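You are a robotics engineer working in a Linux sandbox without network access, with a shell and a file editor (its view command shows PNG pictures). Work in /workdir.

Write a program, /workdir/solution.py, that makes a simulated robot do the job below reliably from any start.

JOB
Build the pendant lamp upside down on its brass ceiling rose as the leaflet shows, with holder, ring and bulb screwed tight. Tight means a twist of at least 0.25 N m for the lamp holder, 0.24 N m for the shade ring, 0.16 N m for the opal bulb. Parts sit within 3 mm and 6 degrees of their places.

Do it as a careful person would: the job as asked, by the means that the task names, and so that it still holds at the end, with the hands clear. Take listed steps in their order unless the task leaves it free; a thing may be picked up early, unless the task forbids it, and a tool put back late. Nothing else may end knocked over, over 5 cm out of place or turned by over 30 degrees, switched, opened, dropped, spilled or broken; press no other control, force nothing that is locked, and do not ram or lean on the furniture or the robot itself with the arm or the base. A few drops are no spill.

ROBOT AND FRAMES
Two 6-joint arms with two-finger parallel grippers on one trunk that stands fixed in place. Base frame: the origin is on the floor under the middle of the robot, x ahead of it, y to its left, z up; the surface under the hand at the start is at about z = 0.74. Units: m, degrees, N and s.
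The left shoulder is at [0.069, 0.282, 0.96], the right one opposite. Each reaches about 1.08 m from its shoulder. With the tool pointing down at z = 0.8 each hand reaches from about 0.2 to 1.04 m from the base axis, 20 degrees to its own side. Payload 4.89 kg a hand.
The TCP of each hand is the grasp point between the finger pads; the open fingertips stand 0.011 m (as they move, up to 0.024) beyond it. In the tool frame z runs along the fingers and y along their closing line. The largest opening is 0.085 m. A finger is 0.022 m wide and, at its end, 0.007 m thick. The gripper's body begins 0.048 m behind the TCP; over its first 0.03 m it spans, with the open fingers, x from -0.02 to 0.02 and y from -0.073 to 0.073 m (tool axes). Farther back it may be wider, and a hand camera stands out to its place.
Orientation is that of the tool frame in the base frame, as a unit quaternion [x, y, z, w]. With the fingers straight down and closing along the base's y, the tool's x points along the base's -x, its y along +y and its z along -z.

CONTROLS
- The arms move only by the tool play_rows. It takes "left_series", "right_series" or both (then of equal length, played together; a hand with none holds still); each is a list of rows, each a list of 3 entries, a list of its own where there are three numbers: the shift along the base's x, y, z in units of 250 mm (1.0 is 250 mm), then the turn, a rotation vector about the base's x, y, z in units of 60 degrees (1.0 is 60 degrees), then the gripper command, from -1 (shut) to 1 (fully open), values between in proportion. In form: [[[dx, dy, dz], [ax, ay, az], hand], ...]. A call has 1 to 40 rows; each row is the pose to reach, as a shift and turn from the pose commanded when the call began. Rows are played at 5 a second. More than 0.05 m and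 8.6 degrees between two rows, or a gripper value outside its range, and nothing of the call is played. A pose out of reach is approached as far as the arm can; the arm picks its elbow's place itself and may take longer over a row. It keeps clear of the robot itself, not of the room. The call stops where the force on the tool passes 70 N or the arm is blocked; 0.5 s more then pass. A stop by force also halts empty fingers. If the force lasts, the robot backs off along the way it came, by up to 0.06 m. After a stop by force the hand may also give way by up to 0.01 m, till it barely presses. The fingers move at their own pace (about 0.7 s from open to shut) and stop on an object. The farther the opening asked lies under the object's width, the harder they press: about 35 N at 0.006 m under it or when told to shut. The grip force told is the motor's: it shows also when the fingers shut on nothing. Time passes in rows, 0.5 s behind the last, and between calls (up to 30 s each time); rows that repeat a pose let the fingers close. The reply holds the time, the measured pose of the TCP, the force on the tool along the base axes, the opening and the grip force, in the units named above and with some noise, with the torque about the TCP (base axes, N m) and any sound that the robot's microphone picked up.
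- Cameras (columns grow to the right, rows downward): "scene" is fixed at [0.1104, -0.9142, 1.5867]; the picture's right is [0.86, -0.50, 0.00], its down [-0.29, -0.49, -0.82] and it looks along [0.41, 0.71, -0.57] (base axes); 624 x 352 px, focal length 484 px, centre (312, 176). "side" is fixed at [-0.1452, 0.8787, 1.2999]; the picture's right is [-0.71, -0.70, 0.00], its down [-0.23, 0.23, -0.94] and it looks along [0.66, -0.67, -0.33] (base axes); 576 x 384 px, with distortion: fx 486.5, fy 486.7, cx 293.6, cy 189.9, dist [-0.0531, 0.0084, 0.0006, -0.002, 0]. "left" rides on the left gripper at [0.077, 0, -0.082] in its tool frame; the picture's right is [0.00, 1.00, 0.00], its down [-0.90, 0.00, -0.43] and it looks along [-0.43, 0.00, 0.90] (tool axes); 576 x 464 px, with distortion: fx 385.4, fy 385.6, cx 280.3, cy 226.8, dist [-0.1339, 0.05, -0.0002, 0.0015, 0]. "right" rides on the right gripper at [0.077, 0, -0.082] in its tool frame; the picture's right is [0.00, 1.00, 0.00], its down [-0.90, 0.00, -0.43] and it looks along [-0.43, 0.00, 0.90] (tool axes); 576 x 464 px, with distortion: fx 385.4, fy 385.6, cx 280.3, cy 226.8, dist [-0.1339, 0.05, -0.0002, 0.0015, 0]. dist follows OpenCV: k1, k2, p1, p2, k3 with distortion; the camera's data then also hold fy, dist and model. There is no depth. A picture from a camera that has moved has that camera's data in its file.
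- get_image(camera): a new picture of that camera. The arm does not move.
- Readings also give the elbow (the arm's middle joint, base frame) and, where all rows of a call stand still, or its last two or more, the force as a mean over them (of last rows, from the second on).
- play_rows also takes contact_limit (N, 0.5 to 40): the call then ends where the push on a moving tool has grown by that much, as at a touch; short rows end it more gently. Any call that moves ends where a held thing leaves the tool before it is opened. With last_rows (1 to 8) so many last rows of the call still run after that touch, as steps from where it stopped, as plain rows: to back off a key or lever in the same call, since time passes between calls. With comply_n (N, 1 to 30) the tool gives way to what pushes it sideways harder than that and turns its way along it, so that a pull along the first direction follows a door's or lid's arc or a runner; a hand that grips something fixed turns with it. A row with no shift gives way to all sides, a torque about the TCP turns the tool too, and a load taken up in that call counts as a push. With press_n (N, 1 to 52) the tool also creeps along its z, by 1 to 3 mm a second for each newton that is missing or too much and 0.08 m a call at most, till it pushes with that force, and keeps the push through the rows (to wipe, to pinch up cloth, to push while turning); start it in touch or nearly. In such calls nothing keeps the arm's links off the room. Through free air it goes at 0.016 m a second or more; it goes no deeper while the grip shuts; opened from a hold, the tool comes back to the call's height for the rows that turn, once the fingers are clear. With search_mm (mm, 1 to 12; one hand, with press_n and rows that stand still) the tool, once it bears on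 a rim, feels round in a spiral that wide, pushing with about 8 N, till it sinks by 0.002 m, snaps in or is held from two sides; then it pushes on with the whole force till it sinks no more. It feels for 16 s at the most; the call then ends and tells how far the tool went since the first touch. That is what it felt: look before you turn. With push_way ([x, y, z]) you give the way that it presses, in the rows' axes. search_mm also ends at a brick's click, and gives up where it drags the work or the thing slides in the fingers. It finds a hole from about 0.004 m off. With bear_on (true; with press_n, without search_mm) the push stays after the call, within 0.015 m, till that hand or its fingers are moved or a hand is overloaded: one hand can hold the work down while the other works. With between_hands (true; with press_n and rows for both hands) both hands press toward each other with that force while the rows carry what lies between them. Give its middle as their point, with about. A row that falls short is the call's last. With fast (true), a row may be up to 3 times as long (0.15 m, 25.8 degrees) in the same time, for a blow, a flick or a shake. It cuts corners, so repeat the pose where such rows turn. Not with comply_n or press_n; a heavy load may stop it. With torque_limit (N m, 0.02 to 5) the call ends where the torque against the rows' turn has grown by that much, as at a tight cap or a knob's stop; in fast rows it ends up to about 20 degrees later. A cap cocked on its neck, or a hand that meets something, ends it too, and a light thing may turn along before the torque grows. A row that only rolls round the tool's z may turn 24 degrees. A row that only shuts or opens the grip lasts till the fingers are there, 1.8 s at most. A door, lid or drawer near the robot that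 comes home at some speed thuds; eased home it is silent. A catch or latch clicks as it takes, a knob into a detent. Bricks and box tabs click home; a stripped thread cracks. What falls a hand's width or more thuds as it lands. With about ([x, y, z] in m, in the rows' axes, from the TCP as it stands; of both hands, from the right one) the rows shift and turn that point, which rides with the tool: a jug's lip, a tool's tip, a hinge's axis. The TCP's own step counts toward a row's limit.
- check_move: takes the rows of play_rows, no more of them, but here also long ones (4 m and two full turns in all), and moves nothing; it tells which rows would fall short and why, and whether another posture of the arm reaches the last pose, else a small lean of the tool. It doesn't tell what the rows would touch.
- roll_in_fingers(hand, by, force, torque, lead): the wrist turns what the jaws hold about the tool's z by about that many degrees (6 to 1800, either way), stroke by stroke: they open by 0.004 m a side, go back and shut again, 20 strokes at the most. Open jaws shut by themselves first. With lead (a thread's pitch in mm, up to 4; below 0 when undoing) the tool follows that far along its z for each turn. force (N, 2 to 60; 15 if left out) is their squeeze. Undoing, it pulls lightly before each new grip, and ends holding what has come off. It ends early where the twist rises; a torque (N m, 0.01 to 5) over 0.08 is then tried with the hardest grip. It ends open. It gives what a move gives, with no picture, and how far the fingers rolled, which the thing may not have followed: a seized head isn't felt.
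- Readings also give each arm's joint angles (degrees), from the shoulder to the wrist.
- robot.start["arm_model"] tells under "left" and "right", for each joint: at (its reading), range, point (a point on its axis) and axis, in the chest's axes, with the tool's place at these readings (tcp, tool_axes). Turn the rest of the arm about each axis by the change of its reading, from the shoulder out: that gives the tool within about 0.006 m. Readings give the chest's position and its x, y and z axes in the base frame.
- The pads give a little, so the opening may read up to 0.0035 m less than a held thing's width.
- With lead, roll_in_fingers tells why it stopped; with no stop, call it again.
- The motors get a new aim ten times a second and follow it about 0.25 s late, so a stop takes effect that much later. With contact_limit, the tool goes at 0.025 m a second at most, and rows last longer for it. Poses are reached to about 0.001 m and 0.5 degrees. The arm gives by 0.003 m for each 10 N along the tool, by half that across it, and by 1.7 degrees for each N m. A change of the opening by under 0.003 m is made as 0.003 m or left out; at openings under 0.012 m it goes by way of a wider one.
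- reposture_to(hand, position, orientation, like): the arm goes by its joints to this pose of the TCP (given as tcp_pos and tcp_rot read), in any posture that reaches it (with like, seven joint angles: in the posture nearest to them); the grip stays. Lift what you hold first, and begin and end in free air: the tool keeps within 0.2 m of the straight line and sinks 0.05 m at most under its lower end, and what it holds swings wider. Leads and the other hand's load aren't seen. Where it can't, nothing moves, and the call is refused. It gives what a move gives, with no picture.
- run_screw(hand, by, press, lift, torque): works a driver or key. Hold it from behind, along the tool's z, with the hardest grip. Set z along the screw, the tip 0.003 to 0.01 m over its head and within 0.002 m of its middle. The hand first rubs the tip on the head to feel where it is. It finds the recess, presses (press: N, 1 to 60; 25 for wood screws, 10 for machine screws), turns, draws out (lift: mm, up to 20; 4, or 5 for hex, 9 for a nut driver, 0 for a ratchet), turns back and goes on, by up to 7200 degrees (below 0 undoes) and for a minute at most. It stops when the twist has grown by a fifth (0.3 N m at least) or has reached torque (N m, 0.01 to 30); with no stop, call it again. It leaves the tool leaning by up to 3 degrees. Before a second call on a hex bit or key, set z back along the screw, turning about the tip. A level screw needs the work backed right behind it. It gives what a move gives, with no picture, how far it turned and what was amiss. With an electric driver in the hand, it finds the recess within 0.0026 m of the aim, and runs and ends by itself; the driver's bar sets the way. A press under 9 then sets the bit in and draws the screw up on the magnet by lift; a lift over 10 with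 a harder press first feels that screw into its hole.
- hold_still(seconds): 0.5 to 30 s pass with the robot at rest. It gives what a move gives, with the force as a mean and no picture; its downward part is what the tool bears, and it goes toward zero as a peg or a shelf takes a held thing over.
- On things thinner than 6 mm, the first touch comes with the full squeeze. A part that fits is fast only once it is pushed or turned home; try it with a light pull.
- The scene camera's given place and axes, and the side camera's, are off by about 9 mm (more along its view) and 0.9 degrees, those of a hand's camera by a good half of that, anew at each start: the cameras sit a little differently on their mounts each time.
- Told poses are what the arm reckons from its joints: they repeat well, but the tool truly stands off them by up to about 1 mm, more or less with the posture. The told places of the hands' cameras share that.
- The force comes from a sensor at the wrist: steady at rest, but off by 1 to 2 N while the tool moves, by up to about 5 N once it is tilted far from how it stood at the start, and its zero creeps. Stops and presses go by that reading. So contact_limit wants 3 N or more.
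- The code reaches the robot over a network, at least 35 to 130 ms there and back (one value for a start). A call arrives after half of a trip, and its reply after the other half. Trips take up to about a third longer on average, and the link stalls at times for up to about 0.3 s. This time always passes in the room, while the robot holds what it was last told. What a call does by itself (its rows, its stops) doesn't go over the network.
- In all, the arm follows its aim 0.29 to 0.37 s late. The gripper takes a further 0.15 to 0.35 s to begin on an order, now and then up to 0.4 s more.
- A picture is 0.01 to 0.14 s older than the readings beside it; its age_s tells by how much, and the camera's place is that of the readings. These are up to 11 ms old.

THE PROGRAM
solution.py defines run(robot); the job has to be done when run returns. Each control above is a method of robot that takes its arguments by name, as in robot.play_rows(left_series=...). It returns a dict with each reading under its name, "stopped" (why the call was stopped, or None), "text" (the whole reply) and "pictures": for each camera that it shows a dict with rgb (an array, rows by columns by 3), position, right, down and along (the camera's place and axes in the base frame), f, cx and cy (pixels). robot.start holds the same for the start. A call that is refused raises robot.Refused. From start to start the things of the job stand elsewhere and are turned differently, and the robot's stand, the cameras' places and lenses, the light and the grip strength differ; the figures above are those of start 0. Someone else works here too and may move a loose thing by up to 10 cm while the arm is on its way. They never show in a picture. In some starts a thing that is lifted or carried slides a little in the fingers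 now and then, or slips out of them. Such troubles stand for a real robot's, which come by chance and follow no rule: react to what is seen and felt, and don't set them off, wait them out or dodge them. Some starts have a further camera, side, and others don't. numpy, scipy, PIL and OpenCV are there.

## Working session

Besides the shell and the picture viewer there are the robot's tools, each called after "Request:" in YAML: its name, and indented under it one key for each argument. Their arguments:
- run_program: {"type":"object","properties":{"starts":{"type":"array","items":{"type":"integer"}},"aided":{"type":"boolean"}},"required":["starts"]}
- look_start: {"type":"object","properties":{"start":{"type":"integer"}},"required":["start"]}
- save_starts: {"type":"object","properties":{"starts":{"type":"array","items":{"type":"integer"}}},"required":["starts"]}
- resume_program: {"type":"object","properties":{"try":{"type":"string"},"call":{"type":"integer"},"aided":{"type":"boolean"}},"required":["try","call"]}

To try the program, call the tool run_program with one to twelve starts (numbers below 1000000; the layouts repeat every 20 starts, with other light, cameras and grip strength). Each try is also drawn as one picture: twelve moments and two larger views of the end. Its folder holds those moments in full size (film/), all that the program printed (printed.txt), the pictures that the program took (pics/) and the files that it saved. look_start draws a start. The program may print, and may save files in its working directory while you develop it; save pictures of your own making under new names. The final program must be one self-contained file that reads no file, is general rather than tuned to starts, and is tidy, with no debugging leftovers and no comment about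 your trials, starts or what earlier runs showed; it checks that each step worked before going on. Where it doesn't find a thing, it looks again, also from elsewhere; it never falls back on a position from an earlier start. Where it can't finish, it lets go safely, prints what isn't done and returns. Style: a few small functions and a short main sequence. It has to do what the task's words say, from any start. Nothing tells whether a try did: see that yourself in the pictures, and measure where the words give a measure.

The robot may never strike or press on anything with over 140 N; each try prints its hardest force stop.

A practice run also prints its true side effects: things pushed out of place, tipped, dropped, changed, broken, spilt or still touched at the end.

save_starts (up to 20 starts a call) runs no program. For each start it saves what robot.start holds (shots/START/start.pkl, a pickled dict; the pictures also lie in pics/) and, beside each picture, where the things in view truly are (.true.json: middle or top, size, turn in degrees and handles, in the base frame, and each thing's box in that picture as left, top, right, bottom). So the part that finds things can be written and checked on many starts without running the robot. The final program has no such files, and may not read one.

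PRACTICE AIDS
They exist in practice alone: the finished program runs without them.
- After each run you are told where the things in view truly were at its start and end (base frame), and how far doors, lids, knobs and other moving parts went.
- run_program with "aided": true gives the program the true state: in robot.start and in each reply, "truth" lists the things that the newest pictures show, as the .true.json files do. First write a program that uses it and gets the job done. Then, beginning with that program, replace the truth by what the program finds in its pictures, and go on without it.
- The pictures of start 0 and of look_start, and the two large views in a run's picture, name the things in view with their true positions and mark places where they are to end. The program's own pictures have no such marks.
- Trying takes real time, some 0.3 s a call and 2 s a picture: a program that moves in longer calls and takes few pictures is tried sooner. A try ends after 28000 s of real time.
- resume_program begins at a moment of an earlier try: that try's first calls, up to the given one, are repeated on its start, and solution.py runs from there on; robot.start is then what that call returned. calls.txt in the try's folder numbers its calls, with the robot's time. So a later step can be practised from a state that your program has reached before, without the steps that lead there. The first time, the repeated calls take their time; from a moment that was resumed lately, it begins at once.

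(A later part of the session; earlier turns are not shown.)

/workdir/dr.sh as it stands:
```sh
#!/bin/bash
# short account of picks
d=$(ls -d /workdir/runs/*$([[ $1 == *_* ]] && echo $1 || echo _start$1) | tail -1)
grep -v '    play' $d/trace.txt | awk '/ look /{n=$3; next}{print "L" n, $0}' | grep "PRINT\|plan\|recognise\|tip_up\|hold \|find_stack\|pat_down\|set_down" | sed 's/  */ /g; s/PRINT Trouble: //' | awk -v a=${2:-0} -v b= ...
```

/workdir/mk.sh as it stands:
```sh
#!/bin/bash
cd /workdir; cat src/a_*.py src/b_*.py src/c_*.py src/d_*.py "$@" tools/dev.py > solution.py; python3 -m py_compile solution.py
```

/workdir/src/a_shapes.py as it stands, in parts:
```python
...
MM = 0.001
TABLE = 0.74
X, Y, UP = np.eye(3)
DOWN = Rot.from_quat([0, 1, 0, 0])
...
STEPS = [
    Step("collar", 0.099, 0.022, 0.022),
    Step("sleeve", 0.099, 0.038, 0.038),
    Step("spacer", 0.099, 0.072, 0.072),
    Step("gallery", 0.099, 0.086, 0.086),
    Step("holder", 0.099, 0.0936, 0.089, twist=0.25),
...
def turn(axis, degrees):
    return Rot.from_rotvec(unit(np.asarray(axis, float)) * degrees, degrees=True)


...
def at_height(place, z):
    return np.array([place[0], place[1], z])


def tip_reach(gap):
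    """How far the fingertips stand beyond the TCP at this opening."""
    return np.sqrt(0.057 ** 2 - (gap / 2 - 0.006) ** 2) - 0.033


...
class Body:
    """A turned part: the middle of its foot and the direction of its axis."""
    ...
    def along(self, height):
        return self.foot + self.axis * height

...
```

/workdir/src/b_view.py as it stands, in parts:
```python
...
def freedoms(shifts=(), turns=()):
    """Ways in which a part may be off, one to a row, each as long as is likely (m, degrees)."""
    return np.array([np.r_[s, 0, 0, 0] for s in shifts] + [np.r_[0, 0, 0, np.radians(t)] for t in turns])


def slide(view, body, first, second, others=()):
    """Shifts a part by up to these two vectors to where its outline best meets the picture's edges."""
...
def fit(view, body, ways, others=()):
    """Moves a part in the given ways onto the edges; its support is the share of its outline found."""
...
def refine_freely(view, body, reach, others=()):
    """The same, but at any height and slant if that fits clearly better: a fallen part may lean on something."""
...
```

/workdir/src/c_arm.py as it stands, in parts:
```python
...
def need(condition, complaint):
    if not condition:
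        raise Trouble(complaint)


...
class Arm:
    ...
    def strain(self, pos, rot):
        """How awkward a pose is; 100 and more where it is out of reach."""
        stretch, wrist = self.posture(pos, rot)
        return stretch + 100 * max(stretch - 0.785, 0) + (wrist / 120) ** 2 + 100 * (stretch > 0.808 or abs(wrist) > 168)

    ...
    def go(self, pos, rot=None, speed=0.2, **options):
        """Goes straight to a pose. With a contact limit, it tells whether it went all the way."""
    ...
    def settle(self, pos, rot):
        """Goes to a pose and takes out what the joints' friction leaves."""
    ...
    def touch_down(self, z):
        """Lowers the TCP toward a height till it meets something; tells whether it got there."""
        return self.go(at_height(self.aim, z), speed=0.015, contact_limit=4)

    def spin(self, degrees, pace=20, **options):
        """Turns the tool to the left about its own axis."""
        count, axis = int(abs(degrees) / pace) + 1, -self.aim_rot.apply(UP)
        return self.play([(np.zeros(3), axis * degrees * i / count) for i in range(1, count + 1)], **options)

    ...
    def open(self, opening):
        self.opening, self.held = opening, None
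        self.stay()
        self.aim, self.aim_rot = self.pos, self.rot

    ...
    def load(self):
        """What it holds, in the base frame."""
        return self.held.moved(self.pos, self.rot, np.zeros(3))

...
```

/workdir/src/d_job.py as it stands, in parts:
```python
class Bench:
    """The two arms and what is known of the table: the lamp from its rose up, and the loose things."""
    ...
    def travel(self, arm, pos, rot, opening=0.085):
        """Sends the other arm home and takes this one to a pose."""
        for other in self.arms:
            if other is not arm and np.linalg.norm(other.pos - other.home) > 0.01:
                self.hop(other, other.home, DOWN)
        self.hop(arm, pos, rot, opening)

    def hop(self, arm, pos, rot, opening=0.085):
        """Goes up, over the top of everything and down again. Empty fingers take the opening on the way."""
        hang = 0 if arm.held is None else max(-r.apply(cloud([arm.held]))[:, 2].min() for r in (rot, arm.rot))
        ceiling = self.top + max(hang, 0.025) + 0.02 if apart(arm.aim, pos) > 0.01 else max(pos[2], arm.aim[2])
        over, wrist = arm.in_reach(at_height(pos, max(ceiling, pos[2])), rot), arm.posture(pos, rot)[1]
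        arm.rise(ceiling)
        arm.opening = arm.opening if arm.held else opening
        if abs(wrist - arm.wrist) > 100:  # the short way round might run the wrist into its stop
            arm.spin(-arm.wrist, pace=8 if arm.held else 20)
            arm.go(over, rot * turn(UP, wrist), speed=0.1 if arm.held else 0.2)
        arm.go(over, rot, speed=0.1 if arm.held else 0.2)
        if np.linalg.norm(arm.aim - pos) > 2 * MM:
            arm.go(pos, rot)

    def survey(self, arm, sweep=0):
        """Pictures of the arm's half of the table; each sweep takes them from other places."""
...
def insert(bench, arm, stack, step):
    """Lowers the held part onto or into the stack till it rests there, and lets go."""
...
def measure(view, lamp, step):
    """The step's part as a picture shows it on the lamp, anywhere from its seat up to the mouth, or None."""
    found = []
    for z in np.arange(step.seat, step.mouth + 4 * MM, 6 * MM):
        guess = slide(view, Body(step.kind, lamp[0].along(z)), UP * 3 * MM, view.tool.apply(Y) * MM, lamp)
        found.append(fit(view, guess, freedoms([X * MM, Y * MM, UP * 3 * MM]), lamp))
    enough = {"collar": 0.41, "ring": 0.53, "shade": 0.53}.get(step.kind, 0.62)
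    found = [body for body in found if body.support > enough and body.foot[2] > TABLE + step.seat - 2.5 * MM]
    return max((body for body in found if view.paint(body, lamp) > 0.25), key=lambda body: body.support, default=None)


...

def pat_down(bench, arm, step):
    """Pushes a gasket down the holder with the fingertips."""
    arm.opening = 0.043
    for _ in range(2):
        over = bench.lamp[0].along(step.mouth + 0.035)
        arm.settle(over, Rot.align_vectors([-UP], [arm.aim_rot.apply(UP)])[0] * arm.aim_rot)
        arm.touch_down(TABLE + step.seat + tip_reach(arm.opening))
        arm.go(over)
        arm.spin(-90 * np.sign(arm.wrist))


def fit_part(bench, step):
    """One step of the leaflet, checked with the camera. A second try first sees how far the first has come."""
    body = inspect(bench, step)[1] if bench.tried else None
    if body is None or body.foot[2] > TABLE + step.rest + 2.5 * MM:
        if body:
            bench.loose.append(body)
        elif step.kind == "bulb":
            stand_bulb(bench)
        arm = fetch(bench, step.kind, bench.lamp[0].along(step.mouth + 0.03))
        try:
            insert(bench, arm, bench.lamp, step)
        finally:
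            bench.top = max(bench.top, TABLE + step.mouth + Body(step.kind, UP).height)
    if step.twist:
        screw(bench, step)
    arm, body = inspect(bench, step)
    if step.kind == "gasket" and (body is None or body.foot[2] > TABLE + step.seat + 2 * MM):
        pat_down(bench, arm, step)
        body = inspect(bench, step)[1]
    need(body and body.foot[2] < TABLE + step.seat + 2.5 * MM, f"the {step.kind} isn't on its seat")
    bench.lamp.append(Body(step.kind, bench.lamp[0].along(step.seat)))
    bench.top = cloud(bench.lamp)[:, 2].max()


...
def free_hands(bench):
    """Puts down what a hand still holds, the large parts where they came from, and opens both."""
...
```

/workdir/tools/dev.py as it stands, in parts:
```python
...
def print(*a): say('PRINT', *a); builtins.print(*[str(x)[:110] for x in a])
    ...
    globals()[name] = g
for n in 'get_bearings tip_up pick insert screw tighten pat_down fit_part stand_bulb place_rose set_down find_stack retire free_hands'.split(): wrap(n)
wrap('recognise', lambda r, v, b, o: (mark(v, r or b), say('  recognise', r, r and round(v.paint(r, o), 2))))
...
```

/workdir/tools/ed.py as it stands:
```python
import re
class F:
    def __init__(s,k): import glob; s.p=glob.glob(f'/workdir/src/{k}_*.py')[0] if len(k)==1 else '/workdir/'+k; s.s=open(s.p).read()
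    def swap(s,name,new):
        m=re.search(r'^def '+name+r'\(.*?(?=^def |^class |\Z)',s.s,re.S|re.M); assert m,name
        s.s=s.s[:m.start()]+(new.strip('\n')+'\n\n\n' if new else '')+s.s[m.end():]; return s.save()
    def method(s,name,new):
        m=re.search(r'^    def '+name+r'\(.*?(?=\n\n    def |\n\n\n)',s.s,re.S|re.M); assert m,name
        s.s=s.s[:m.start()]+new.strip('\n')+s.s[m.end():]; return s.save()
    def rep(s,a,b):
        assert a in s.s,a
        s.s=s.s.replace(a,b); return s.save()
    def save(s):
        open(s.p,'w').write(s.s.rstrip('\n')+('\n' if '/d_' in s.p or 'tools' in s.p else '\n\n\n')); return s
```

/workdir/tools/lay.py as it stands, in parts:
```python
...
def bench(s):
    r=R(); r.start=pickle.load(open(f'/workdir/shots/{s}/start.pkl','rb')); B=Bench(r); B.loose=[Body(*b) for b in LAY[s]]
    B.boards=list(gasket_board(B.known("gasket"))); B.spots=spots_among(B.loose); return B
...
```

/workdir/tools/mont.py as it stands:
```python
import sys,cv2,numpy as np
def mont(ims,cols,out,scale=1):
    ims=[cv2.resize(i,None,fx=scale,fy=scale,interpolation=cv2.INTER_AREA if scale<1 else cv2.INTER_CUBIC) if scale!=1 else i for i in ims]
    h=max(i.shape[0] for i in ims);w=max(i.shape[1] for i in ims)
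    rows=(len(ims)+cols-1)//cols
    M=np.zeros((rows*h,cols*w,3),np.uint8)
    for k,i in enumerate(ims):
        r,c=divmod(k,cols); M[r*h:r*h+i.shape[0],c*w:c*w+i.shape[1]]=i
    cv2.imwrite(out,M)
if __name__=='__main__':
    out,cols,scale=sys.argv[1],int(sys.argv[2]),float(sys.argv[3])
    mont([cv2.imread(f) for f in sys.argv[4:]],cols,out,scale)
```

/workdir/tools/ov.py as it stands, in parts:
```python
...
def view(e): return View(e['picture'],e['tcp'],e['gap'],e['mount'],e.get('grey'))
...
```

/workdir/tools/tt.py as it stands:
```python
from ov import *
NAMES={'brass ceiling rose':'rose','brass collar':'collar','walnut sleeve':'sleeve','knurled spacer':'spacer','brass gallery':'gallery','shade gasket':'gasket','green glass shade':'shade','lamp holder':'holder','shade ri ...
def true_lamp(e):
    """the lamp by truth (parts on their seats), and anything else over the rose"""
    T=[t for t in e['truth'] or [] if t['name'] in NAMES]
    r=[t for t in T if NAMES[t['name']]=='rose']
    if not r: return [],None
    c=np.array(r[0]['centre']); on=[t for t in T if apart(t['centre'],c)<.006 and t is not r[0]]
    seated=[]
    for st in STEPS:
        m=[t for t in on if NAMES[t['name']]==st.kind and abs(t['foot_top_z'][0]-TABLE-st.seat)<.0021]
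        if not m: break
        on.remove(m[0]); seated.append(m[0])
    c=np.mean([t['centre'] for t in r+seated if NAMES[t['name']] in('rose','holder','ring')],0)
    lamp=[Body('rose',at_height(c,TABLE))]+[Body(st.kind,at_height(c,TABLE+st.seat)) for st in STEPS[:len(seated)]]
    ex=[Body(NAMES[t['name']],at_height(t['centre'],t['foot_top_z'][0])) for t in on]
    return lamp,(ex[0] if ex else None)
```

View /workdir/tmp/a.png

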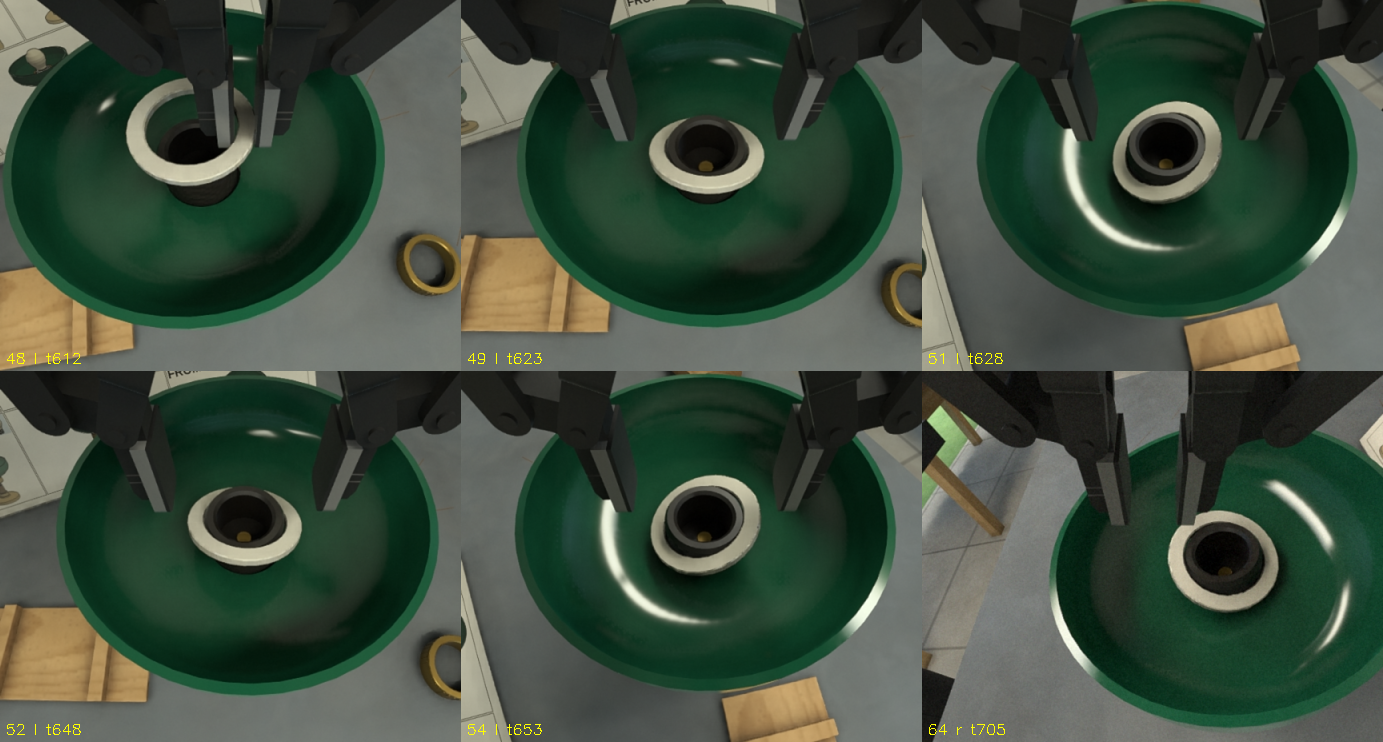

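```bash
cd /workdir && cat > /tmp/e.py <<'E'
import sys; sys.path.insert(0,'tools')
from ed import F
d=F('d')
d.swap('pat_down','''
def rub_down(bench, arm, step):
    """Works a gasket that has stuck down the holder, with fingertips that press and turn."""
    arm.opening = 0.044
    arm.settle(bench.lamp[0].along(step.mouth + 0.04), arm.aim_rot)
    for way in (1, -1, 1, -1):
        arm.touch_down(TABLE + step.seat + tip_reach(arm.opening))
        if arm.pos[2] - tip_reach(arm.opening) < TABLE + step.seat + 6 * MM:
            break
        arm.spin(70 * way, pace=5, press_n=5)
''')
d.rep('''    for z in np.arange(step.seat, step.mouth + 4 * MM, 6 * MM):
        guess = slide(view, Body(step.kind, lamp[0].along(z)), UP * 3 * MM, view.tool.apply(Y) * MM, lamp)
        found.append(fit(view, guess, freedoms([X * MM, Y * MM, UP * 3 * MM]), lamp))
''','''    for z in np.arange(step.seat, step.mouth + 4 * MM, 6 * MM):
        guess = slide(view, Body(step.kind, lamp[0].along(z)), UP * 3 * MM, view.tool.apply(Y) * MM, lamp)
        found.append(fit(view, guess, freedoms([X * MM, Y * MM, UP * 3 * MM]), lamp))
    if step.kind == "gasket" and max(body.support for body in found) < 0.7:  # it may have stuck at a slant
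        slants = [(turn(UP, yaw) * turn(Y, tilt)).apply(UP) for yaw in range(0, 360, 30) for tilt in (15, 30)]
        found += [refine_freely(view, Body(step.kind, lamp[0].along(step.mouth - 0.007), axis), 3 * MM, lamp) for axis in slants]
''')
d.rep('pat_down(bench','rub_down(bench')
F('tools/dev.py').rep('pat_down','rub_down')
E
python3 /tmp/e.py; sed -i 's/pat_down/rub_down/' dr.sh; cat > /tmp/q.py <<'E'
import sys; sys.path.insert(0,'tools')
from tt import *
import time
for r,I in (('027_start54',(49,50,51,52,53,54)),('025_start47',(102,103,104,105,107,108,109))):
    L=load(r)
    for i in I:
        e=L[i]; lamp=[Body('rose',e['lamp'])]; lamp+=[Body(s.kind,lamp[0].along(s.seat)) for s in STEPS[:7]]
        t0=time.time(); b=measure(view(e),lamp,STEPS[7])
        print(i,b and (b.middle.round(3),round(b.tilt),round(b.support,2)),[(t['centre'],t['tilt']) for t in e['truth'] if NAMES.get(t['name'])=='gasket' and t['centre'][2]>.86],round(time.time()-t0,1))
E
python3 /tmp/q.py; grep mount runs/027_start54/trace.txt; sed -n '360,374p' runs/027_start54/calls.txt | cut -c1-100; ls tools
```

```text
49 None [([0.803, -0.006, 0.879], 19)] 4.4
50 (array([ 0.803, -0.005,  0.88 ]), 19, np.float32(0.89)) [([0.803, -0.006, 0.879], 19)] 4.3
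51 (array([ 0.799, -0.008,  0.873]), 26, np.float32(0.66)) [([0.803, -0.006, 0.879], 19)] 4.1
52 (array([ 0.802, -0.006,  0.88 ]), 15, np.float32(0.71)) [([0.802, -0.006, 0.879], 17)] 4.2
53 (array([ 0.803, -0.006,  0.88 ]), 15, np.float32(0.74)) [([0.802, -0.006, 0.879], 17)] 4.4
54 (array([ 0.803, -0.006,  0.88 ]), 15, np.float32(0.68)) [([0.802, -0.006, 0.879], 17)] 4.2
102 (array([ 0.78, -0.02,  0.88]), 36, np.float32(0.89)) [([0.78, -0.02, 0.88], 36)] 4.4
103 (array([ 0.78 , -0.021,  0.881]), 25, np.float32(0.85)) [([0.78, -0.02, 0.88], 36)] 4.4
104 (array([ 0.78 , -0.02 ,  0.881]), 36, np.float32(0.88)) [([0.78, -0.02, 0.88], 36)] 4.2
105 (array([ 0.78 , -0.022,  0.88 ]), 35, np.float32(0.9)) [([0.78, -0.021, 0.88], 35)] 4.2
107 None [] 4.3
108 (array([ 0.78 , -0.021,  0.882]), 35, np.float32(0.84)) [] 4.2
109 (array([ 0.781, -0.022,  0.882]), 22, np.float32(0.8)) [] 4.2
23   mount [ 3.5 -2.7 -8.6 -6.3  3.1  8.6]
51   mount [-2.   1.4  2.  -6.7  1.7  0.4]
473     play 262 press=5,torqu=0.1 l [801.7  -5.6 881.6] tilt 0.4 F [ 0.9 -0.2  0.1] T -0.1 gap 37.9 31.0 w 0.1 stop 16 (left): the torque grew by the amount asked; the commanded pose is now the measured one 
360 613.1 s play_rows
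361 614.1 s play_rows
362 615.1 s play_rows
363 616.1 s play_rows
364 617.2 s play_rows
365 618.6 s play_rows
366 619.8 s play_rows
367 621.7 s play_rows
368 622.7 s play_rows
369 622.8 s get_image
370 625.5 s play_rows
371 625.6 s get_image
372 628.2 s play_rows
373 628.3 s get_image
374 630.2 s play_rows
cache.py
col.py
data.py
dev.py
ed.py
fin.py
geo.py
lay.py
lib0.py
mont.py
ms.py
ov.py
rel.py
summ.py
summ2.py
t1.py
t10.py
t2.py
t3.py
t4.py
t5.py
t6.py
t7.py
t8.py
t9.py
truth.py
tt.py
tw.py
x_drop.py
```

```bash
cd /workdir && cat > tools/x_rub.py <<'E'


def run(robot):
    b = Bench(robot)
    b.arms[0].mount = np.array([3.5, -2.7, -8.6, -6.3, 3.1, 8.6]) / 1000; b.arms[1].mount = np.array([-2, 1.4, 2, -6.7, 1.7, .4]) / 1000
    b.arms[0].grey, b.arms[1].grey = GREYS
    b.lamp = [Body('rose', [.8022, -.0056, TABLE])]; b.lamp += [Body(s.kind, b.lamp[0].along(s.seat)) for s in STEPS[:7]]
    b.loose = [Body('ring', [.684, -.152, TABLE]), Body('block', [.615, -.31, TABLE])]
    b.top = TABLE + .17; b.spots = np.array([[.65, .1, TABLE]])
    a = b.arms[0]
    if a.gap < .012:
        a.opening = 0; a.go(a.aim + OFF); a.touch_down(.9); a.open(.016)
    b.tried = [DOWN]
    for _ in range(4):
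        try:
            fit_part(b, STEPS[7]); print('seated'); break
        except Trouble as e:
            print(e); free_hands(b)
OFF = np.array([0, 0, 0]) * MM
E
python3 - <<'E' >> tools/x_rub.py
import pickle
L=pickle.load(open('/workdir/runs/027_start54/log.pkl','rb'))
print('GREYS = np.array(',[[e['grey'].tolist() for e in L if e['side']==s][0] for s in('left','right')],', np.float32)')
E
./mk.sh tools/x_rub.py
```

```text
(no output)
```

Request:
resume_program:
  try: "027_start54"
  call: 369
  aided: true

```text
start 54: the program ran to its end; ended at 1388 s after 386 calls; force stops 1, the hardest at 99 N; side effects: none; picture: runs/028_start54/film.png
truly, at the start (base frame, m): brass ceiling rose middle [0.8, -0.007, 0.789], turned 2.0 degrees; brass collar middle [0.598, 0.125, 0.748], turned 112.0 degrees; walnut sleeve middle [0.605, -0.174, 0.757], turned -152.0 degrees; knurled spacer middle [0.65, 0.23, 0.747], turned -61.0 degrees; brass gallery middle [0.581, 0.23, 0.75], turned 108.0 degrees; shade gasket middle [0.835, 0.205, 0.757], turned -110.0 degrees; shade gasket middle [0.805, 0.118, 0.757], turned -110.0 degrees; green glass shade middle [0.826, -0.268, 0.764], turned 92.0 degrees; lamp holder middle [0.691, 0.082, 0.768], turned -117.0 degrees; shade ring middle [0.684, -0.152, 0.747], turned 108.0 degrees; opal bulb middle [0.684, -0.034, 0.761], turned 72.0 degrees; bulb holder middle [0.615, -0.31, 0.752], turned -90.0 degrees
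truly, at the end (base frame, m): brass ceiling rose middle [0.764, -0.045, 0.789], turned -24.0 degrees; brass collar middle [0.764, -0.045, 0.77], turned 90.0 degrees; walnut sleeve middle [0.764, -0.045, 0.795], turned 179.0 degrees; knurled spacer middle [0.765, -0.045, 0.819], turned -164.0 degrees; brass gallery middle [0.765, -0.046, 0.836], turned 61.0 degrees; shade gasket middle [0.768, -0.048, 0.88], turned -122.0 degrees; shade gasket middle [0.765, -0.046, 0.856], turned -108.0 degrees; green glass shade middle [0.766, -0.046, 0.882], turned 117.0 degrees; lamp holder middle [0.764, -0.045, 0.857], turned -155.0 degrees; shade ring middle [0.684, -0.152, 0.747], turned 108.0 degrees; opal bulb middle [0.614, -0.312, 0.781], turned 128.0 degrees; bulb holder middle [0.614, -0.312, 0.752], turned -90.0 degrees; gasket holder middle [0.82, 0.162, 0.747], turned -110.0 degrees
the gasket isn't on its seat
the right arm stopped in row 2 (right hand): the held thing left the tool; the commanded pose is now the measu
the right arm stopped in row 4 (right hand): the force on the tool passed its limit at 99 N (the readings are 
the gasket isn't where it seems to be
```

```bash
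cd /workdir && cat $(ls -d runs/* | tail -1)/trace.txt | grep -v follow | cut -c1-140 | head -60
```

```text
0 >> fit_part gasket
624     play 1  l [802.3  -5.5 919.6] tilt 0.1 F [ 0.8 -0.5  0.6] T 0.02 gap 60.3 0.2 w -0.3  
624   look 0
624   measure None None
630     play 3  l [802.4  -5.5 919.9] tilt 0.2 F [0.2 0.1 0.1] T 0.01 gap 60.3 0.0 w -50.2  
630   look 1
630   measure <gasket [802.2  -5.  138. ] ax [ 0.29 -0.15  0.95] s0.91> 0.96
636     play 5  l [802.4  -5.5 919.9] tilt 0.1 F [ 0.8 -0.3  0. ] T 0.02 gap 60.3 0.1 w -0.1  
636   look 2
636   measure <gasket [801.8  -5.3 137.9] ax [ 0.29 -0.15  0.95] s0.90> 0.96
636 >> rub_down left gasket
641     play 7  l [802.2  -5.4 924.9] tilt 0.1 F [ 0.2 -0.3 -0.4] T 0.0 gap 44.4 0.1 w -0.2  
644     play 8 conta=4 l [802.3  -5.8 906.7] tilt 0.1 F [ 0.1 -1.3  1.2] T 0.02 gap 44.4 0.4 w -0.2 stop 9 (left): the force on the tool cha
648     play 9 press=5 l [801.7  -5.1 900.1] tilt 0.3 F [ 0.7 -0.5 -0.4] T 0.05 gap 45.6 5.6 w 70.0  
650     play 10 conta=4 l [801.7  -5.2 900. ] tilt 0.4 F [ 0.5 -0.2 -0.3] T 0.02 gap 45.6 4.7 w 69.9 stop 2 (left): the force on the tool ch
653     play 11 press=5 l [802.8  -7.2 899.6] tilt 0.7 F [ 2.7 -4.   4.7] T 0.14 gap 44.0 1.9 w 0.0  
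655     play 12 conta=4 l [802.8  -7.2 899.5] tilt 0.9 F [ 1.8 -3.4  0.6] T 0.08 gap 43.5 1.3 w 0.0 stop 3 (left): the force on the tool cha
658     play 13 press=5 l [801.6  -5.9 889.5] tilt 1.1 F [-2.1  0.4  2.3] T -0.12 gap 43.5 1.0 w 69.6  
660     play 14 conta=4 l [801.7  -5.7 889.3] tilt 1.1 F [-0.2  0.3  2.1] T -0.05 gap 43.3 0.0 w 69.7 stop 2 (left): the force on the tool c
661     play 15  l [801.9  -6.  919.2] tilt 1.0 F [ 0.4 -0.7 -0.2] T -0.02 gap 43.3 0.1 w 69.7  
663     play 16  l [802.9  -5.7 919.3] tilt 0.4 F [ 0.5 -0.3 -0.2] T 0.0 gap 60.3 0.1 w 0.0  
663   look 3
663 >> find_stack
665     play 18  l [802.8  -5.5 954.1] tilt 0.3 F [ 0.  -0.2 -0.5] T -0.01 gap 60.3 0.0 w 0.0  
669     play 19  l [ 479.9  480.  1079.2] tilt 0.4 F [1.  0.  0.1] T 0.0 gap 85.3 0.0 w -26.4  
671     play 20  r [ 673.  -239.7 1091.7] tilt 14.9 F [-0.1  0.   0. ] T 0.01 gap 85.3 0.0 w -3.9  
671   look 4
673     play 22  r [ 672.8 -420.6 1091.8] tilt 14.9 F [0.1 0.  0. ] T -0.02 gap 85.3 0.0 w 11.0  
673   look 5
676     play 24  r [ 673.   -59.7 1091.3] tilt 14.9 F [-0.3 -0.5  0.4] T -0.03 gap 85.3 0.1 w -17.6  
676   look 6
678     play 26  r [771.8 -26.4 955. ] tilt 0.3 F [0.7 0.3 0.6] T 0.0 gap 60.3 0.0 w -49.8  
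679     play 27  r [772.6 -26.5 920. ] tilt 0.2 F [0.5 0.2 0.1] T 0.01 gap 60.3 0.2 w -49.9  
679   look 7
679   measure <gasket [770.4 -25.9 136.8] ax [ 0.39 -0.06  0.92] s0.94> 0.98
679 PRINT the gasket isn't on its seat
679 >> free_hands
684     play 29  l [ 480.1  479.7 1079.4] tilt 0.4 F [ 0.5 -0.6 -0.1] T 0.0 gap 85.3 0.1 w -26.3  
686     play 30  r [772.4 -26.5 920.2] tilt 0.2 F [0.  0.1 0.5] T 0.01 gap 72.4 0.0 w -49.9  
686 >> fit_part gasket
688     play 31  r [770.  -25.8 920.2] tilt 0.1 F [ 0.5 -0.5 -0.3] T -0.01 gap 60.3 0.1 w -0.1  
688   look 8
688   measure None None
694     play 33  r [771.1 -25.3 920. ] tilt 0.2 F [ 0.1  0.  -0.3] T -0.01 gap 60.3 0.0 w -49.9  
694   look 9
694   measure <gasket [770.3 -25.6 136.6] ax [ 0.39 -0.06  0.92] s0.94> 0.98
700     play 35  r [769.7 -24.8 920.2] tilt 0.1 F [ 0.  -0.2 -0.7] T -0.01 gap 60.3 0.1 w -0.1  
700   look 10
700   measure <gasket [770.  -25.8 136.8] ax [ 0.39 -0.06  0.92] s0.95> 0.9
700 >> rub_down right gasket
705     play 37  r [768.9 -25.1 924.8] tilt 0.2 F [ 0.   0.  -0.4] T -0.02 gap 44.4 0.1 w -0.1  
706     play 38  r [769.5 -26.2 924.8] tilt 0.2 F [ 0.2  0.1 -0.5] T -0.01 gap 44.4 0.0 w -0.0  
707     play 39  r [769.5 -26.2 924.8] tilt 0.2 F [ 0.6  0.1 -0.6] T -0.02 gap 44.4 0.0 w -0.0  
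708     play 40  r [769.5 -26.2 924.8] tilt 0.2 F [ 0.1  0.  -0.2] T -0.01 gap 44.4 0.0 w -0.0  
710     play 41 conta=4 r [769.1 -24.9 909.2] tilt 0.2 F [ 0.3 -0.2  0.9] T 0.02 gap 44.4 0.0 w -0.1 stop 8 (right): the force on the tool c
714     play 42 press=5 r [769.3 -25.8 896.4] tilt 0.5 F [0.4 0.1 0.1] T 0.0 gap 44.4 0.0 w 69.9  
716     play 43 conta=4 r [769.8 -25.4 891.4] tilt 0.6 F [1.1 0.8 1.4] T 0.02 gap 44.8 0.8 w 69.9 stop 5 (right): the force on the tool chan
720     play 44 press=5 r [771.  -26.4 890.2] tilt 1.2 F [ 4.3 -0.6  6. ] T 0.12 gap 45.2 2.2 w 0.3  
721     play 45 conta=4 r [770.7 -26.5 890.2] tilt 1.2 F [ 2.8 -1.   1.6] T 0.07 gap 44.8 1.5 w 0.1 stop 2 (right): the force on the tool ch
725     play 46 press=5 r [768.8 -25.  884.8] tilt 0.9 F [-2.2  0.7  1. ] T -0.09 gap 45.2 2.5 w 69.5  
```

```bash
cd /workdir && grep -v "follow\|measure None" runs/028_start54/trace.txt | grep -B42 -m1 "99 N" | grep -v "tilt 1[45]" | cut -c1-140; python3 tools/ov.py 028_start54 0.8 3 2 3 7
```

```text
744     play 61  r [766.8 -46.  920.3] tilt 0.1 F [0.1 0.5 0.4] T 0.0 gap 60.1 0.0 w -49.8  
744   look 15
750     play 63  r [766.7 -45.9 920.3] tilt 0.1 F [0.4 0.5 0.5] T 0.01 gap 60.1 0.1 w -99.7  
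750   look 16
750 >> pick gasket
755     play 65  r [765.5 -46.4 955.1] tilt 0.1 F [ 0.   0.4 -0.2] T -0.02 gap 60.1 0.2 w -99.6  
758   look 17
760   look 18
763   look 19
770     play 72  r [ 479.8 -479.7 1080. ] tilt 0.2 F [ 0.2  0.6 -0.5] T -0.01 gap 84.8 0.0 w 26.7  
772   look 20
774   look 21
777   look 22
785     play 79  l [ 479.6  479.9 1079.5] tilt 0.0 F [ 0.3 -1.2  0.1] T 0.0 gap 85.3 0.1 w -26.5  
788   look 23
790   look 24
792   look 25
794   look 26
804     play 89  r [ 480.  -480.2 1081.1] tilt 0.3 F [ 0.1  0.1 -0.2] T 0.0 gap 84.8 0.0 w 26.8  
807   look 27
809   look 28
811   look 29
814   look 30
814   plan <gasket [ 614.4 -314.3   13. ] ax [-0.06 -0.34  0.94] s0.69> right cost 13.5 [-15.   2.  20.] [ 0.43 -4.82]
825     play 99  l [ 479.8  480.  1080.6] tilt 0.4 F [ 0.4 -0.1 -0.4] T -0.02 gap 85.3 0.1 w -26.8  
827     play 100  r [ 619.1 -300.6  955.3] tilt 19.9 F [0.4 0.  0.8] T 0.04 gap 19.2 0.1 w -4.9  
829     play 101  r [ 620.5 -300.9  844.1] tilt 19.9 F [-0.1  0.   2.7] T 0.04 gap 18.8 0.0 w -4.9 stop 4 (right): the force on the tool pas
```

View /workdir/tmp/a.png

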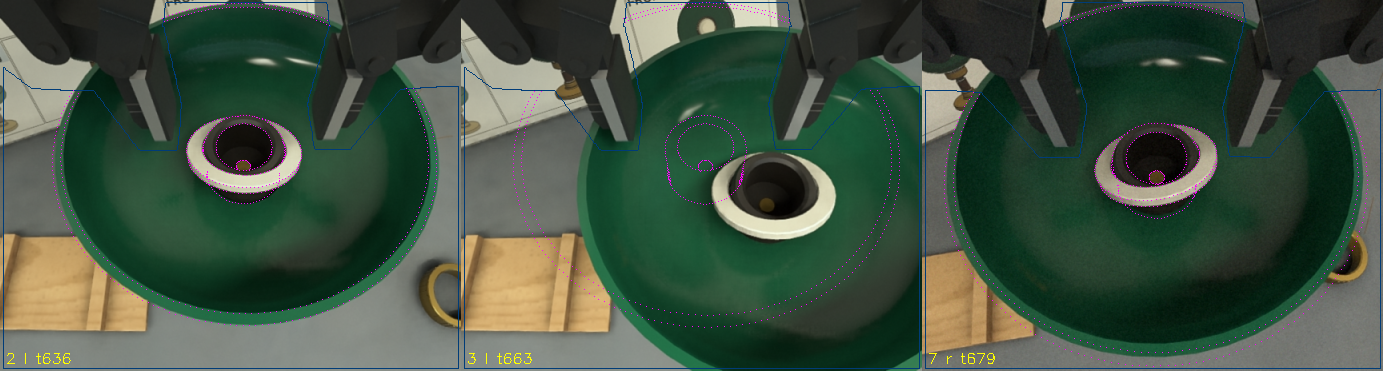

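```bash
cd /workdir && cat > /tmp/e.py <<'E'
import sys; sys.path.insert(0,'tools')
from ed import F
d=F('d')
d.swap('rub_down','''
def press_home(bench, arm, body, step):
    """Pushes a gasket that has stuck down the holder with the fingertips, its high side first."""
    over, heading = bench.lamp[0].along(step.mouth + 0.045), np.degrees(np.arctan2(body.axis[1], body.axis[0]))
    rot = min((turn(UP, heading + side) * DOWN for side in (90, -90)), key=lambda rot: arm.strain(over, rot))
    bench.travel(arm, over, rot, 0.043)
    arm.settle(over, rot)
    for force in (4, 8, 12, 16):
        arm.go(at_height(arm.aim, TABLE + step.seat + tip_reach(arm.opening)), speed=0.01, contact_limit=force)
''')
d.rep('''    if step.kind == "gasket" and (body is None or body.foot[2] > TABLE + step.seat + 2 * MM):
        rub_down(bench, arm, step)''','''    if step.kind == "gasket" and body and body.foot[2] > TABLE + step.seat + 2 * MM:
        press_home(bench, arm, body, step)''')
d.rep('''            arm.go(pos, rot)

    def survey''','''            need(arm.go(pos, rot, contact_limit=8), f"the {arm.side} hand met something on its way down")

    def survey''')
F('tools/dev.py').rep('rub_down','press_home')
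F('tools/x_rub.py').rep('range(4)','range(1)')
E
python3 /tmp/e.py; sed -i 's/rub_down/press_home/' dr.sh; ./mk.sh tools/x_rub.py
```

```text
(no output)
```

Request:
resume_program:
  try: "027_start54"
  call: 369
  aided: true

```text
start 54: the program ran to its end; ended at 660 s after 19 calls; force stops 0; side effects: none; picture: runs/029_start54/film.png
truly, at the start (base frame, m): brass ceiling rose middle [0.8, -0.007, 0.789], turned 2.0 degrees; brass collar middle [0.598, 0.125, 0.748], turned 112.0 degrees; walnut sleeve middle [0.605, -0.174, 0.757], turned -152.0 degrees; knurled spacer middle [0.65, 0.23, 0.747], turned -61.0 degrees; brass gallery middle [0.581, 0.23, 0.75], turned 108.0 degrees; shade gasket middle [0.835, 0.205, 0.757], turned -110.0 degrees; shade gasket middle [0.805, 0.118, 0.757], turned -110.0 degrees; green glass shade middle [0.826, -0.268, 0.764], turned 92.0 degrees; lamp holder middle [0.691, 0.082, 0.768], turned -117.0 degrees; shade ring middle [0.684, -0.152, 0.747], turned 108.0 degrees; opal bulb middle [0.684, -0.034, 0.761], turned 72.0 degrees; bulb holder middle [0.615, -0.31, 0.752], turned -90.0 degrees
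truly, at the end (base frame, m): brass ceiling rose middle [0.802, -0.006, 0.789], turned -22.0 degrees; brass collar middle [0.802, -0.006, 0.77], turned 93.0 degrees; walnut sleeve middle [0.802, -0.005, 0.795], turned -179.0 degrees; knurled spacer middle [0.802, -0.005, 0.819], turned -162.0 degrees; brass gallery middle [0.802, -0.006, 0.836], turned 64.0 degrees; shade gasket middle [0.802, -0.004, 0.864], turned -128.0 degrees; green glass shade middle [0.801, -0.006, 0.882], turned 114.0 degrees; lamp holder middle [0.802, -0.006, 0.857], turned -152.0 degrees; shade ring middle [0.684, -0.152, 0.747], turned 108.0 degrees; opal bulb middle [0.615, -0.31, 0.781], turned 129.0 degrees; gasket holder middle [0.82, 0.162, 0.747], turned -110.0 degrees; pendant leaflet middle [1.085, 0.028, 0.873], turned -90.0 degrees; bulb holder middle [0.614, -0.31, 0.752], turned -90.0 degrees
seated
```

```bash
cd /workdir && sed -n '/press_home/,$p' $(ls -d runs/* | tail -1)/trace.txt | cut -c1-130 | head -40
```

```text
635 >> press_home left gasket
640     play 7  l [802.   -5.3 929.9] tilt 0.1 F [ 1.  -0.3  0. ] T 0.0 gap 60.3 0.1 w -0.1  
643     play 8  l [801.9  -5.3 929.6] tilt 0.1 F [ 0.5 -0.4 -0.2] T -0.01 gap 43.3 0.0 w 83.8  
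644     play 9  l [801.9  -5.3 929.6] tilt 0.1 F [ 0.7 -0.3 -0.2] T 0.0 gap 43.3 0.0 w 83.8  
645     play 10  l [801.9  -5.3 929.6] tilt 0.1 F [ 0.9 -0.2 -0.3] T 0.0 gap 43.3 0.1 w 83.8  
646     play 11  l [801.9  -5.3 929.6] tilt 0.1 F [ 0.7 -0.6 -0.4] T -0.01 gap 43.3 0.0 w 83.8  
647     play 12  l [802.5  -6.5 929.7] tilt 0.1 F [ 0.4 -0.6  0.1] T 0.0 gap 43.3 0.0 w 83.8  
650     play 13 conta=4 l [802.8  -6.2 911.3] tilt 0.0 F [ 0.6 -0.7 -0.7] T 0.01 gap 43.3 0.1 w 83.8 stop 13 (left): the force on 
654     play 14 conta=8 l [802.8  -6.5 888.2] tilt 0.1 F [-0.7 -0.3  7.4] T 0.02 gap 43.5 1.0 w 83.8  
655     play 15 conta=12 l [802.8  -6.5 888.2] tilt 0.1 F [-0.8 -0.3  7.7] T 0.03 gap 43.5 0.1 w 83.8  
656     play 16 conta=16 l [802.8  -6.5 888.2] tilt 0.1 F [-0.8 -0.8  7.4] T 0.02 gap 43.5 0.5 w 83.8  
657     play 17  l [802.9  -5.9 920.7] tilt 0.1 F [ 0.8 -0.6 -0.4] T -0.01 gap 43.3 0.1 w 83.8  
660     play 18  l [801.8  -5.5 920.3] tilt 0.1 F [ 0.2 -0.6 -0.8] T -0.01 gap 60.3 0.0 w 0.0  
660   look 3
660   follow True <rose [801.8  -5.6   0. ] s0.00>
660   measure <gasket [801.8  -4.4 122.5] s0.92> 0.95
660 PRINT seated
660 cpu 11
```

```bash
cd /workdir && cat > /tmp/e.py <<'E'
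import sys; sys.path.insert(0,'tools')
from ed import F
d=F('d')
d.rep('''    for force in (4, 8, 12, 16):
        arm.go(at_height(arm.aim, TABLE + step.seat + tip_reach(arm.opening)), speed=0.01, contact_limit=force)
''','''    arm.go(at_height(arm.aim, TABLE + step.seat + body.height + tip_reach(arm.opening)), speed=0.01, contact_limit=12)
''')
F('tools/x_rub.py').rep('range(1)','range(4)').rep('[0, 0, 0]) * MM','[1.5, 0, 0]) * MM').rep("[.615, -.31, TABLE])]","[.615, -.31, TABLE]), Body('bulb', [.615, -.31, TABLE + .004])]")
E
python3 /tmp/e.py; ./mk.sh tools/x_rub.py
```

```text
(no output)
```

Request:
resume_program:
  try: "027_start54"
  call: 363
  aided: true

```text
start 54: the program ran to its end; ended at 648 s after 19 calls; force stops 0; side effects: none; picture: runs/030_start54/film.png
truly, at the start (base frame, m): brass ceiling rose middle [0.8, -0.007, 0.789], turned 2.0 degrees; brass collar middle [0.598, 0.125, 0.748], turned 112.0 degrees; walnut sleeve middle [0.605, -0.174, 0.757], turned -152.0 degrees; knurled spacer middle [0.65, 0.23, 0.747], turned -61.0 degrees; brass gallery middle [0.581, 0.23, 0.75], turned 108.0 degrees; shade gasket middle [0.835, 0.205, 0.757], turned -110.0 degrees; shade gasket middle [0.805, 0.118, 0.757], turned -110.0 degrees; green glass shade middle [0.826, -0.268, 0.764], turned 92.0 degrees; lamp holder middle [0.691, 0.082, 0.768], turned -117.0 degrees; shade ring middle [0.684, -0.152, 0.747], turned 108.0 degrees; opal bulb middle [0.684, -0.034, 0.761], turned 72.0 degrees; bulb holder middle [0.615, -0.31, 0.752], turned -90.0 degrees
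truly, at the end (base frame, m): brass ceiling rose middle [0.802, -0.006, 0.789], turned -22.0 degrees; brass collar middle [0.802, -0.006, 0.77], turned 93.0 degrees; walnut sleeve middle [0.802, -0.005, 0.795], turned -179.0 degrees; knurled spacer middle [0.802, -0.005, 0.819], turned -162.0 degrees; brass gallery middle [0.802, -0.006, 0.836], turned 64.0 degrees; shade gasket middle [0.802, -0.006, 0.864], turned -126.0 degrees; shade gasket middle [0.801, -0.006, 0.856], turned -110.0 degrees; green glass shade middle [0.802, -0.006, 0.882], turned 114.0 degrees; lamp holder middle [0.802, -0.006, 0.857], turned -152.0 degrees; shade ring middle [0.684, -0.152, 0.747], turned 108.0 degrees; opal bulb middle [0.615, -0.31, 0.781], turned 129.0 degrees; gasket holder middle [0.82, 0.162, 0.747], turned -110.0 degrees; pendant leaflet middle [1.085, 0.028, 0.873], turned -90.0 degrees; bulb holder middle [0.614, -0.31, 0.752], turned -90.0 degrees
seated
```

```bash
cd /workdir && cat > /tmp/s.sh <<'E'
grep "measure <\|conta=12\|PRINT\|plan\|find_stack\|recognise" $(ls -d /workdir/runs/* | tail -1)/trace.txt | cut -c1-110 | head -${1:-20}
E
bash /tmp/s.sh; sed -i 's/^OFF = .*/OFF = np.array([0, -2.5, 0]) * MM/' tools/x_rub.py; ./mk.sh tools/x_rub.py
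```

```text
625   measure <gasket [802.2  -5.1 138. ] ax [0.41 0.09 0.91] s0.93> 0.97
630   measure <gasket [800.7  -4.8 138. ] ax [0.49 0.07 0.87] s0.67> 0.95
644     play 16 conta=12 l [801.2  -5.9 909.4] tilt 0.3 F [-0.3 -0.6  1.8] T 0.02 gap 43.5 0.5 w -60.7 stop 16
648   measure <gasket [801.7  -6.2 122.3] s0.95> 0.99
648 PRINT seated
```

Request:
resume_program:
  try: "027_start54"
  call: 363
  aided: true

```text
start 54: the program ran to its end; ended at 701 s after 40 calls; force stops 0; side effects: none; picture: runs/031_start54/film.png
truly, at the start (base frame, m): brass ceiling rose middle [0.8, -0.007, 0.789], turned 2.0 degrees; brass collar middle [0.598, 0.125, 0.748], turned 112.0 degrees; walnut sleeve middle [0.605, -0.174, 0.757], turned -152.0 degrees; knurled spacer middle [0.65, 0.23, 0.747], turned -61.0 degrees; brass gallery middle [0.581, 0.23, 0.75], turned 108.0 degrees; shade gasket middle [0.835, 0.205, 0.757], turned -110.0 degrees; shade gasket middle [0.805, 0.118, 0.757], turned -110.0 degrees; green glass shade middle [0.826, -0.268, 0.764], turned 92.0 degrees; lamp holder middle [0.691, 0.082, 0.768], turned -117.0 degrees; shade ring middle [0.684, -0.152, 0.747], turned 108.0 degrees; opal bulb middle [0.684, -0.034, 0.761], turned 72.0 degrees; bulb holder middle [0.615, -0.31, 0.752], turned -90.0 degrees
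truly, at the end (base frame, m): brass ceiling rose middle [0.802, -0.005, 0.789], turned -22.0 degrees; brass collar middle [0.802, -0.006, 0.77], turned 93.0 degrees; walnut sleeve middle [0.802, -0.005, 0.795], turned -179.0 degrees; knurled spacer middle [0.802, -0.005, 0.819], turned -162.0 degrees; brass gallery middle [0.802, -0.006, 0.836], turned 64.0 degrees; shade gasket middle [0.802, -0.006, 0.864], turned -120.0 degrees; green glass shade middle [0.801, -0.006, 0.882], turned 114.0 degrees; lamp holder middle [0.802, -0.005, 0.857], turned -152.0 degrees; shade ring middle [0.684, -0.152, 0.747], turned 108.0 degrees; opal bulb middle [0.615, -0.31, 0.781], turned 129.0 degrees; gasket holder middle [0.82, 0.162, 0.747], turned -110.0 degrees; pendant leaflet middle [1.085, 0.028, 0.873], turned -90.0 degrees; bulb holder middle [0.614, -0.31, 0.752], turned -90.0 degrees
the gasket isn't on its seat
seated
```

```bash
cd /workdir && bash /tmp/s.sh; sed -i 's/^OFF = .*/OFF = np.array([-4, 0, 0]) * MM/' tools/x_rub.py; ./mk.sh tools/x_rub.py
```

```text
625   measure <gasket [802.   -5.7 137.7] ax [ 0.12 -0.4   0.91] s0.93> 0.99
630   measure <gasket [801.9  -5.7 137.7] ax [ 0.12 -0.4   0.91] s0.94> 0.99
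645     play 16 conta=12 l [801.6  -4.7 910.7] tilt 0.1 F [0.5 0.1 0.9] T 0.02 gap 43.5 0.7 w 37.6 stop 15 (le
654   measure <gasket [801.9  -5.1 137.9] ax [ 0.22 -0.26  0.94] s0.89> 0.97
654 PRINT the gasket isn't on its seat
675   measure <gasket [802.3  -5.3 137.7] ax [ 0.22 -0.26  0.94] s0.89> 0.95
683   measure <gasket [801.6  -5.5 138.3] ax [ 0.2  -0.25  0.95] s0.79> 0.97
697     play 37 conta=12 l [802.2  -5.5 888.2] tilt 0.2 F [ 0.5 -1.2  1.2] T 0.0 gap 43.5 0.4 w 58.2  
701   measure <gasket [802.3  -5.6 122.7] s0.94> 0.93
701 PRINT seated
```

Request:
resume_program:
  try: "027_start54"
  call: 363
  aided: true

```text
start 54: the program ran to its end; ended at 649 s after 16 calls; force stops 0; side effects: none; picture: runs/032_start54/film.png
truly, at the start (base frame, m): brass ceiling rose middle [0.8, -0.007, 0.789], turned 2.0 degrees; brass collar middle [0.598, 0.125, 0.748], turned 112.0 degrees; walnut sleeve middle [0.605, -0.174, 0.757], turned -152.0 degrees; knurled spacer middle [0.65, 0.23, 0.747], turned -61.0 degrees; brass gallery middle [0.581, 0.23, 0.75], turned 108.0 degrees; shade gasket middle [0.835, 0.205, 0.757], turned -110.0 degrees; shade gasket middle [0.805, 0.118, 0.757], turned -110.0 degrees; green glass shade middle [0.826, -0.268, 0.764], turned 92.0 degrees; lamp holder middle [0.691, 0.082, 0.768], turned -117.0 degrees; shade ring middle [0.684, -0.152, 0.747], turned 108.0 degrees; opal bulb middle [0.684, -0.034, 0.761], turned 72.0 degrees; bulb holder middle [0.615, -0.31, 0.752], turned -90.0 degrees
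truly, at the end (base frame, m): brass ceiling rose middle [0.802, -0.005, 0.789], turned -22.0 degrees; brass collar middle [0.802, -0.006, 0.77], turned 93.0 degrees; walnut sleeve middle [0.802, -0.005, 0.795], turned -179.0 degrees; knurled spacer middle [0.802, -0.005, 0.819], turned -162.0 degrees; brass gallery middle [0.802, -0.006, 0.836], turned 64.0 degrees; shade gasket middle [0.802, -0.006, 0.864], turned -119.0 degrees; green glass shade middle [0.801, -0.006, 0.882], turned 114.0 degrees; lamp holder middle [0.802, -0.005, 0.857], turned -152.0 degrees; shade ring middle [0.684, -0.152, 0.747], turned 108.0 degrees; opal bulb middle [0.615, -0.31, 0.781], turned 129.0 degrees; gasket holder middle [0.82, 0.162, 0.747], turned -110.0 degrees; pendant leaflet middle [1.085, 0.028, 0.873], turned -90.0 degrees; bulb holder middle [0.614, -0.31, 0.752], turned -90.0 degrees
seated
```

```bash
cd /workdir && bash /tmp/s.sh
```

```text
625   measure <gasket [801.3  -5.4 137.9] ax [-0.32  0.08  0.94] s0.87> 0.97
630   measure <gasket [801.3  -5.4 137.7] ax [-0.32  0.07  0.95] s0.84> 0.96
644     play 13 conta=12 l [801.8  -5.7 888.3] tilt 0.2 F [ 0.9 -0.5  1.1] T 0.01 gap 43.3 0.8 w -81.4  
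648   measure <gasket [801.9  -5.6 122.6] s0.94> 0.91
648 PRINT seated
```

```bash
cd /workdir && cat > /tmp/e.py <<'E'
import sys; sys.path.insert(0,'tools')
from ed import F
d=F('d')
d.rep('''    arm.go(at_height(arm.aim, TABLE + step.seat + body.height''','''    for _ in range(3):
        arm.go(at_height(arm.aim, TABLE + step.seat + body.height''')
E
python3 /tmp/e.py; for s in 56 57 65; do ./dr.sh 027_start$s | grep -B1 -A3 "left the tool" | cut -c1-110; echo; done; grep -h cpu runs/027*/trace.txt | tr '\n' ' '
```

```text
L50 562 recognise <gasket [808.4 373.1 15. ] s0.92> 0.94
L50 574 the left arm stopped in row 5 (left hand): the held thing left the tool; the commanded pose is now the
L59 610 plan <gasket [813. 379.5 11.5] ax [-0.06 0.01 1. ] s1.00> left cost 4.7 [15. -3. -1.] [0.62 5.84]
L60 622 recognise <gasket [810.7 378.5 14.6] ax [-0. 0. 1.] s0.92> 0.95
L61 640 hold <gasket [689. 36.3 180.4] ax [ 0.01 -0.01 1. ] s0.88> 0

L18 117 recognise <collar [679.3 135.2 0. ] s0.90> 1.0
L18 129 the left arm stopped in row 5 (left hand): the held thing left the tool; the commanded pose is now the
L24 155 plan <collar [678.1 133.2 0. ] s0.95> left cost 1.3 [15. 0. 0.] [ 0.57 28.65]
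L25 167 recognise <collar [678.2 133.1 0. ] s0.88> 1.0
L26 184 hold <collar [694.9 -57.7 113.2] ax [ 0.01 -0.01 1. ] s0.83> 0
--
L34 288 recognise <gallery [805.1 258.4 0. ] s0.94> 0.98
L34 302 the left arm stopped in row 3 (left hand): the held thing left the tool; the commanded pose is now the
L40 329 plan <gallery [817.4 257.3 0. ] s0.79> left cost 1.4 [-30. 0. 0.] [ 0.66 -27.76]
L41 340 recognise <gallery [816.4 256.9 0. ] s0.92> 0.98
L42 358 hold <gallery [694.3 -58.1 113.6] ax [-0.01 0. 1. ] s0.91> 0

L26 219 recognise <spacer [558.6 327.9 0. ] s0.83> 1.0
L26 229 the left arm stopped in row 3 (left hand): the held thing left the tool; the commanded pose is now the
L32 258 plan <spacer [622.7 332.7 0.4] ax [0.02 0.25 0.97] s0.97> left cost 1.1 [ 14. 5. -14.] [0.46 2.86]
L33 266 recognise <spacer [622.8 335.4 0.4] ax [-0.07 -0. 1. ] s0.88> 0.99
L33 266 plan <spacer [622.8 335.4 0.4] ax [-0.07 -0. 1. ] s0.88> left cost 1.1 [30. -4. -2.] [ 0.44 24.93]

1051 cpu 47 1050 cpu 39 794 cpu 51 1231 cpu 48 1078 cpu 56 1162 cpu 46 1063 cpu 40 1043 cpu 40 1126 cpu 44 1047 cpu 42 
```

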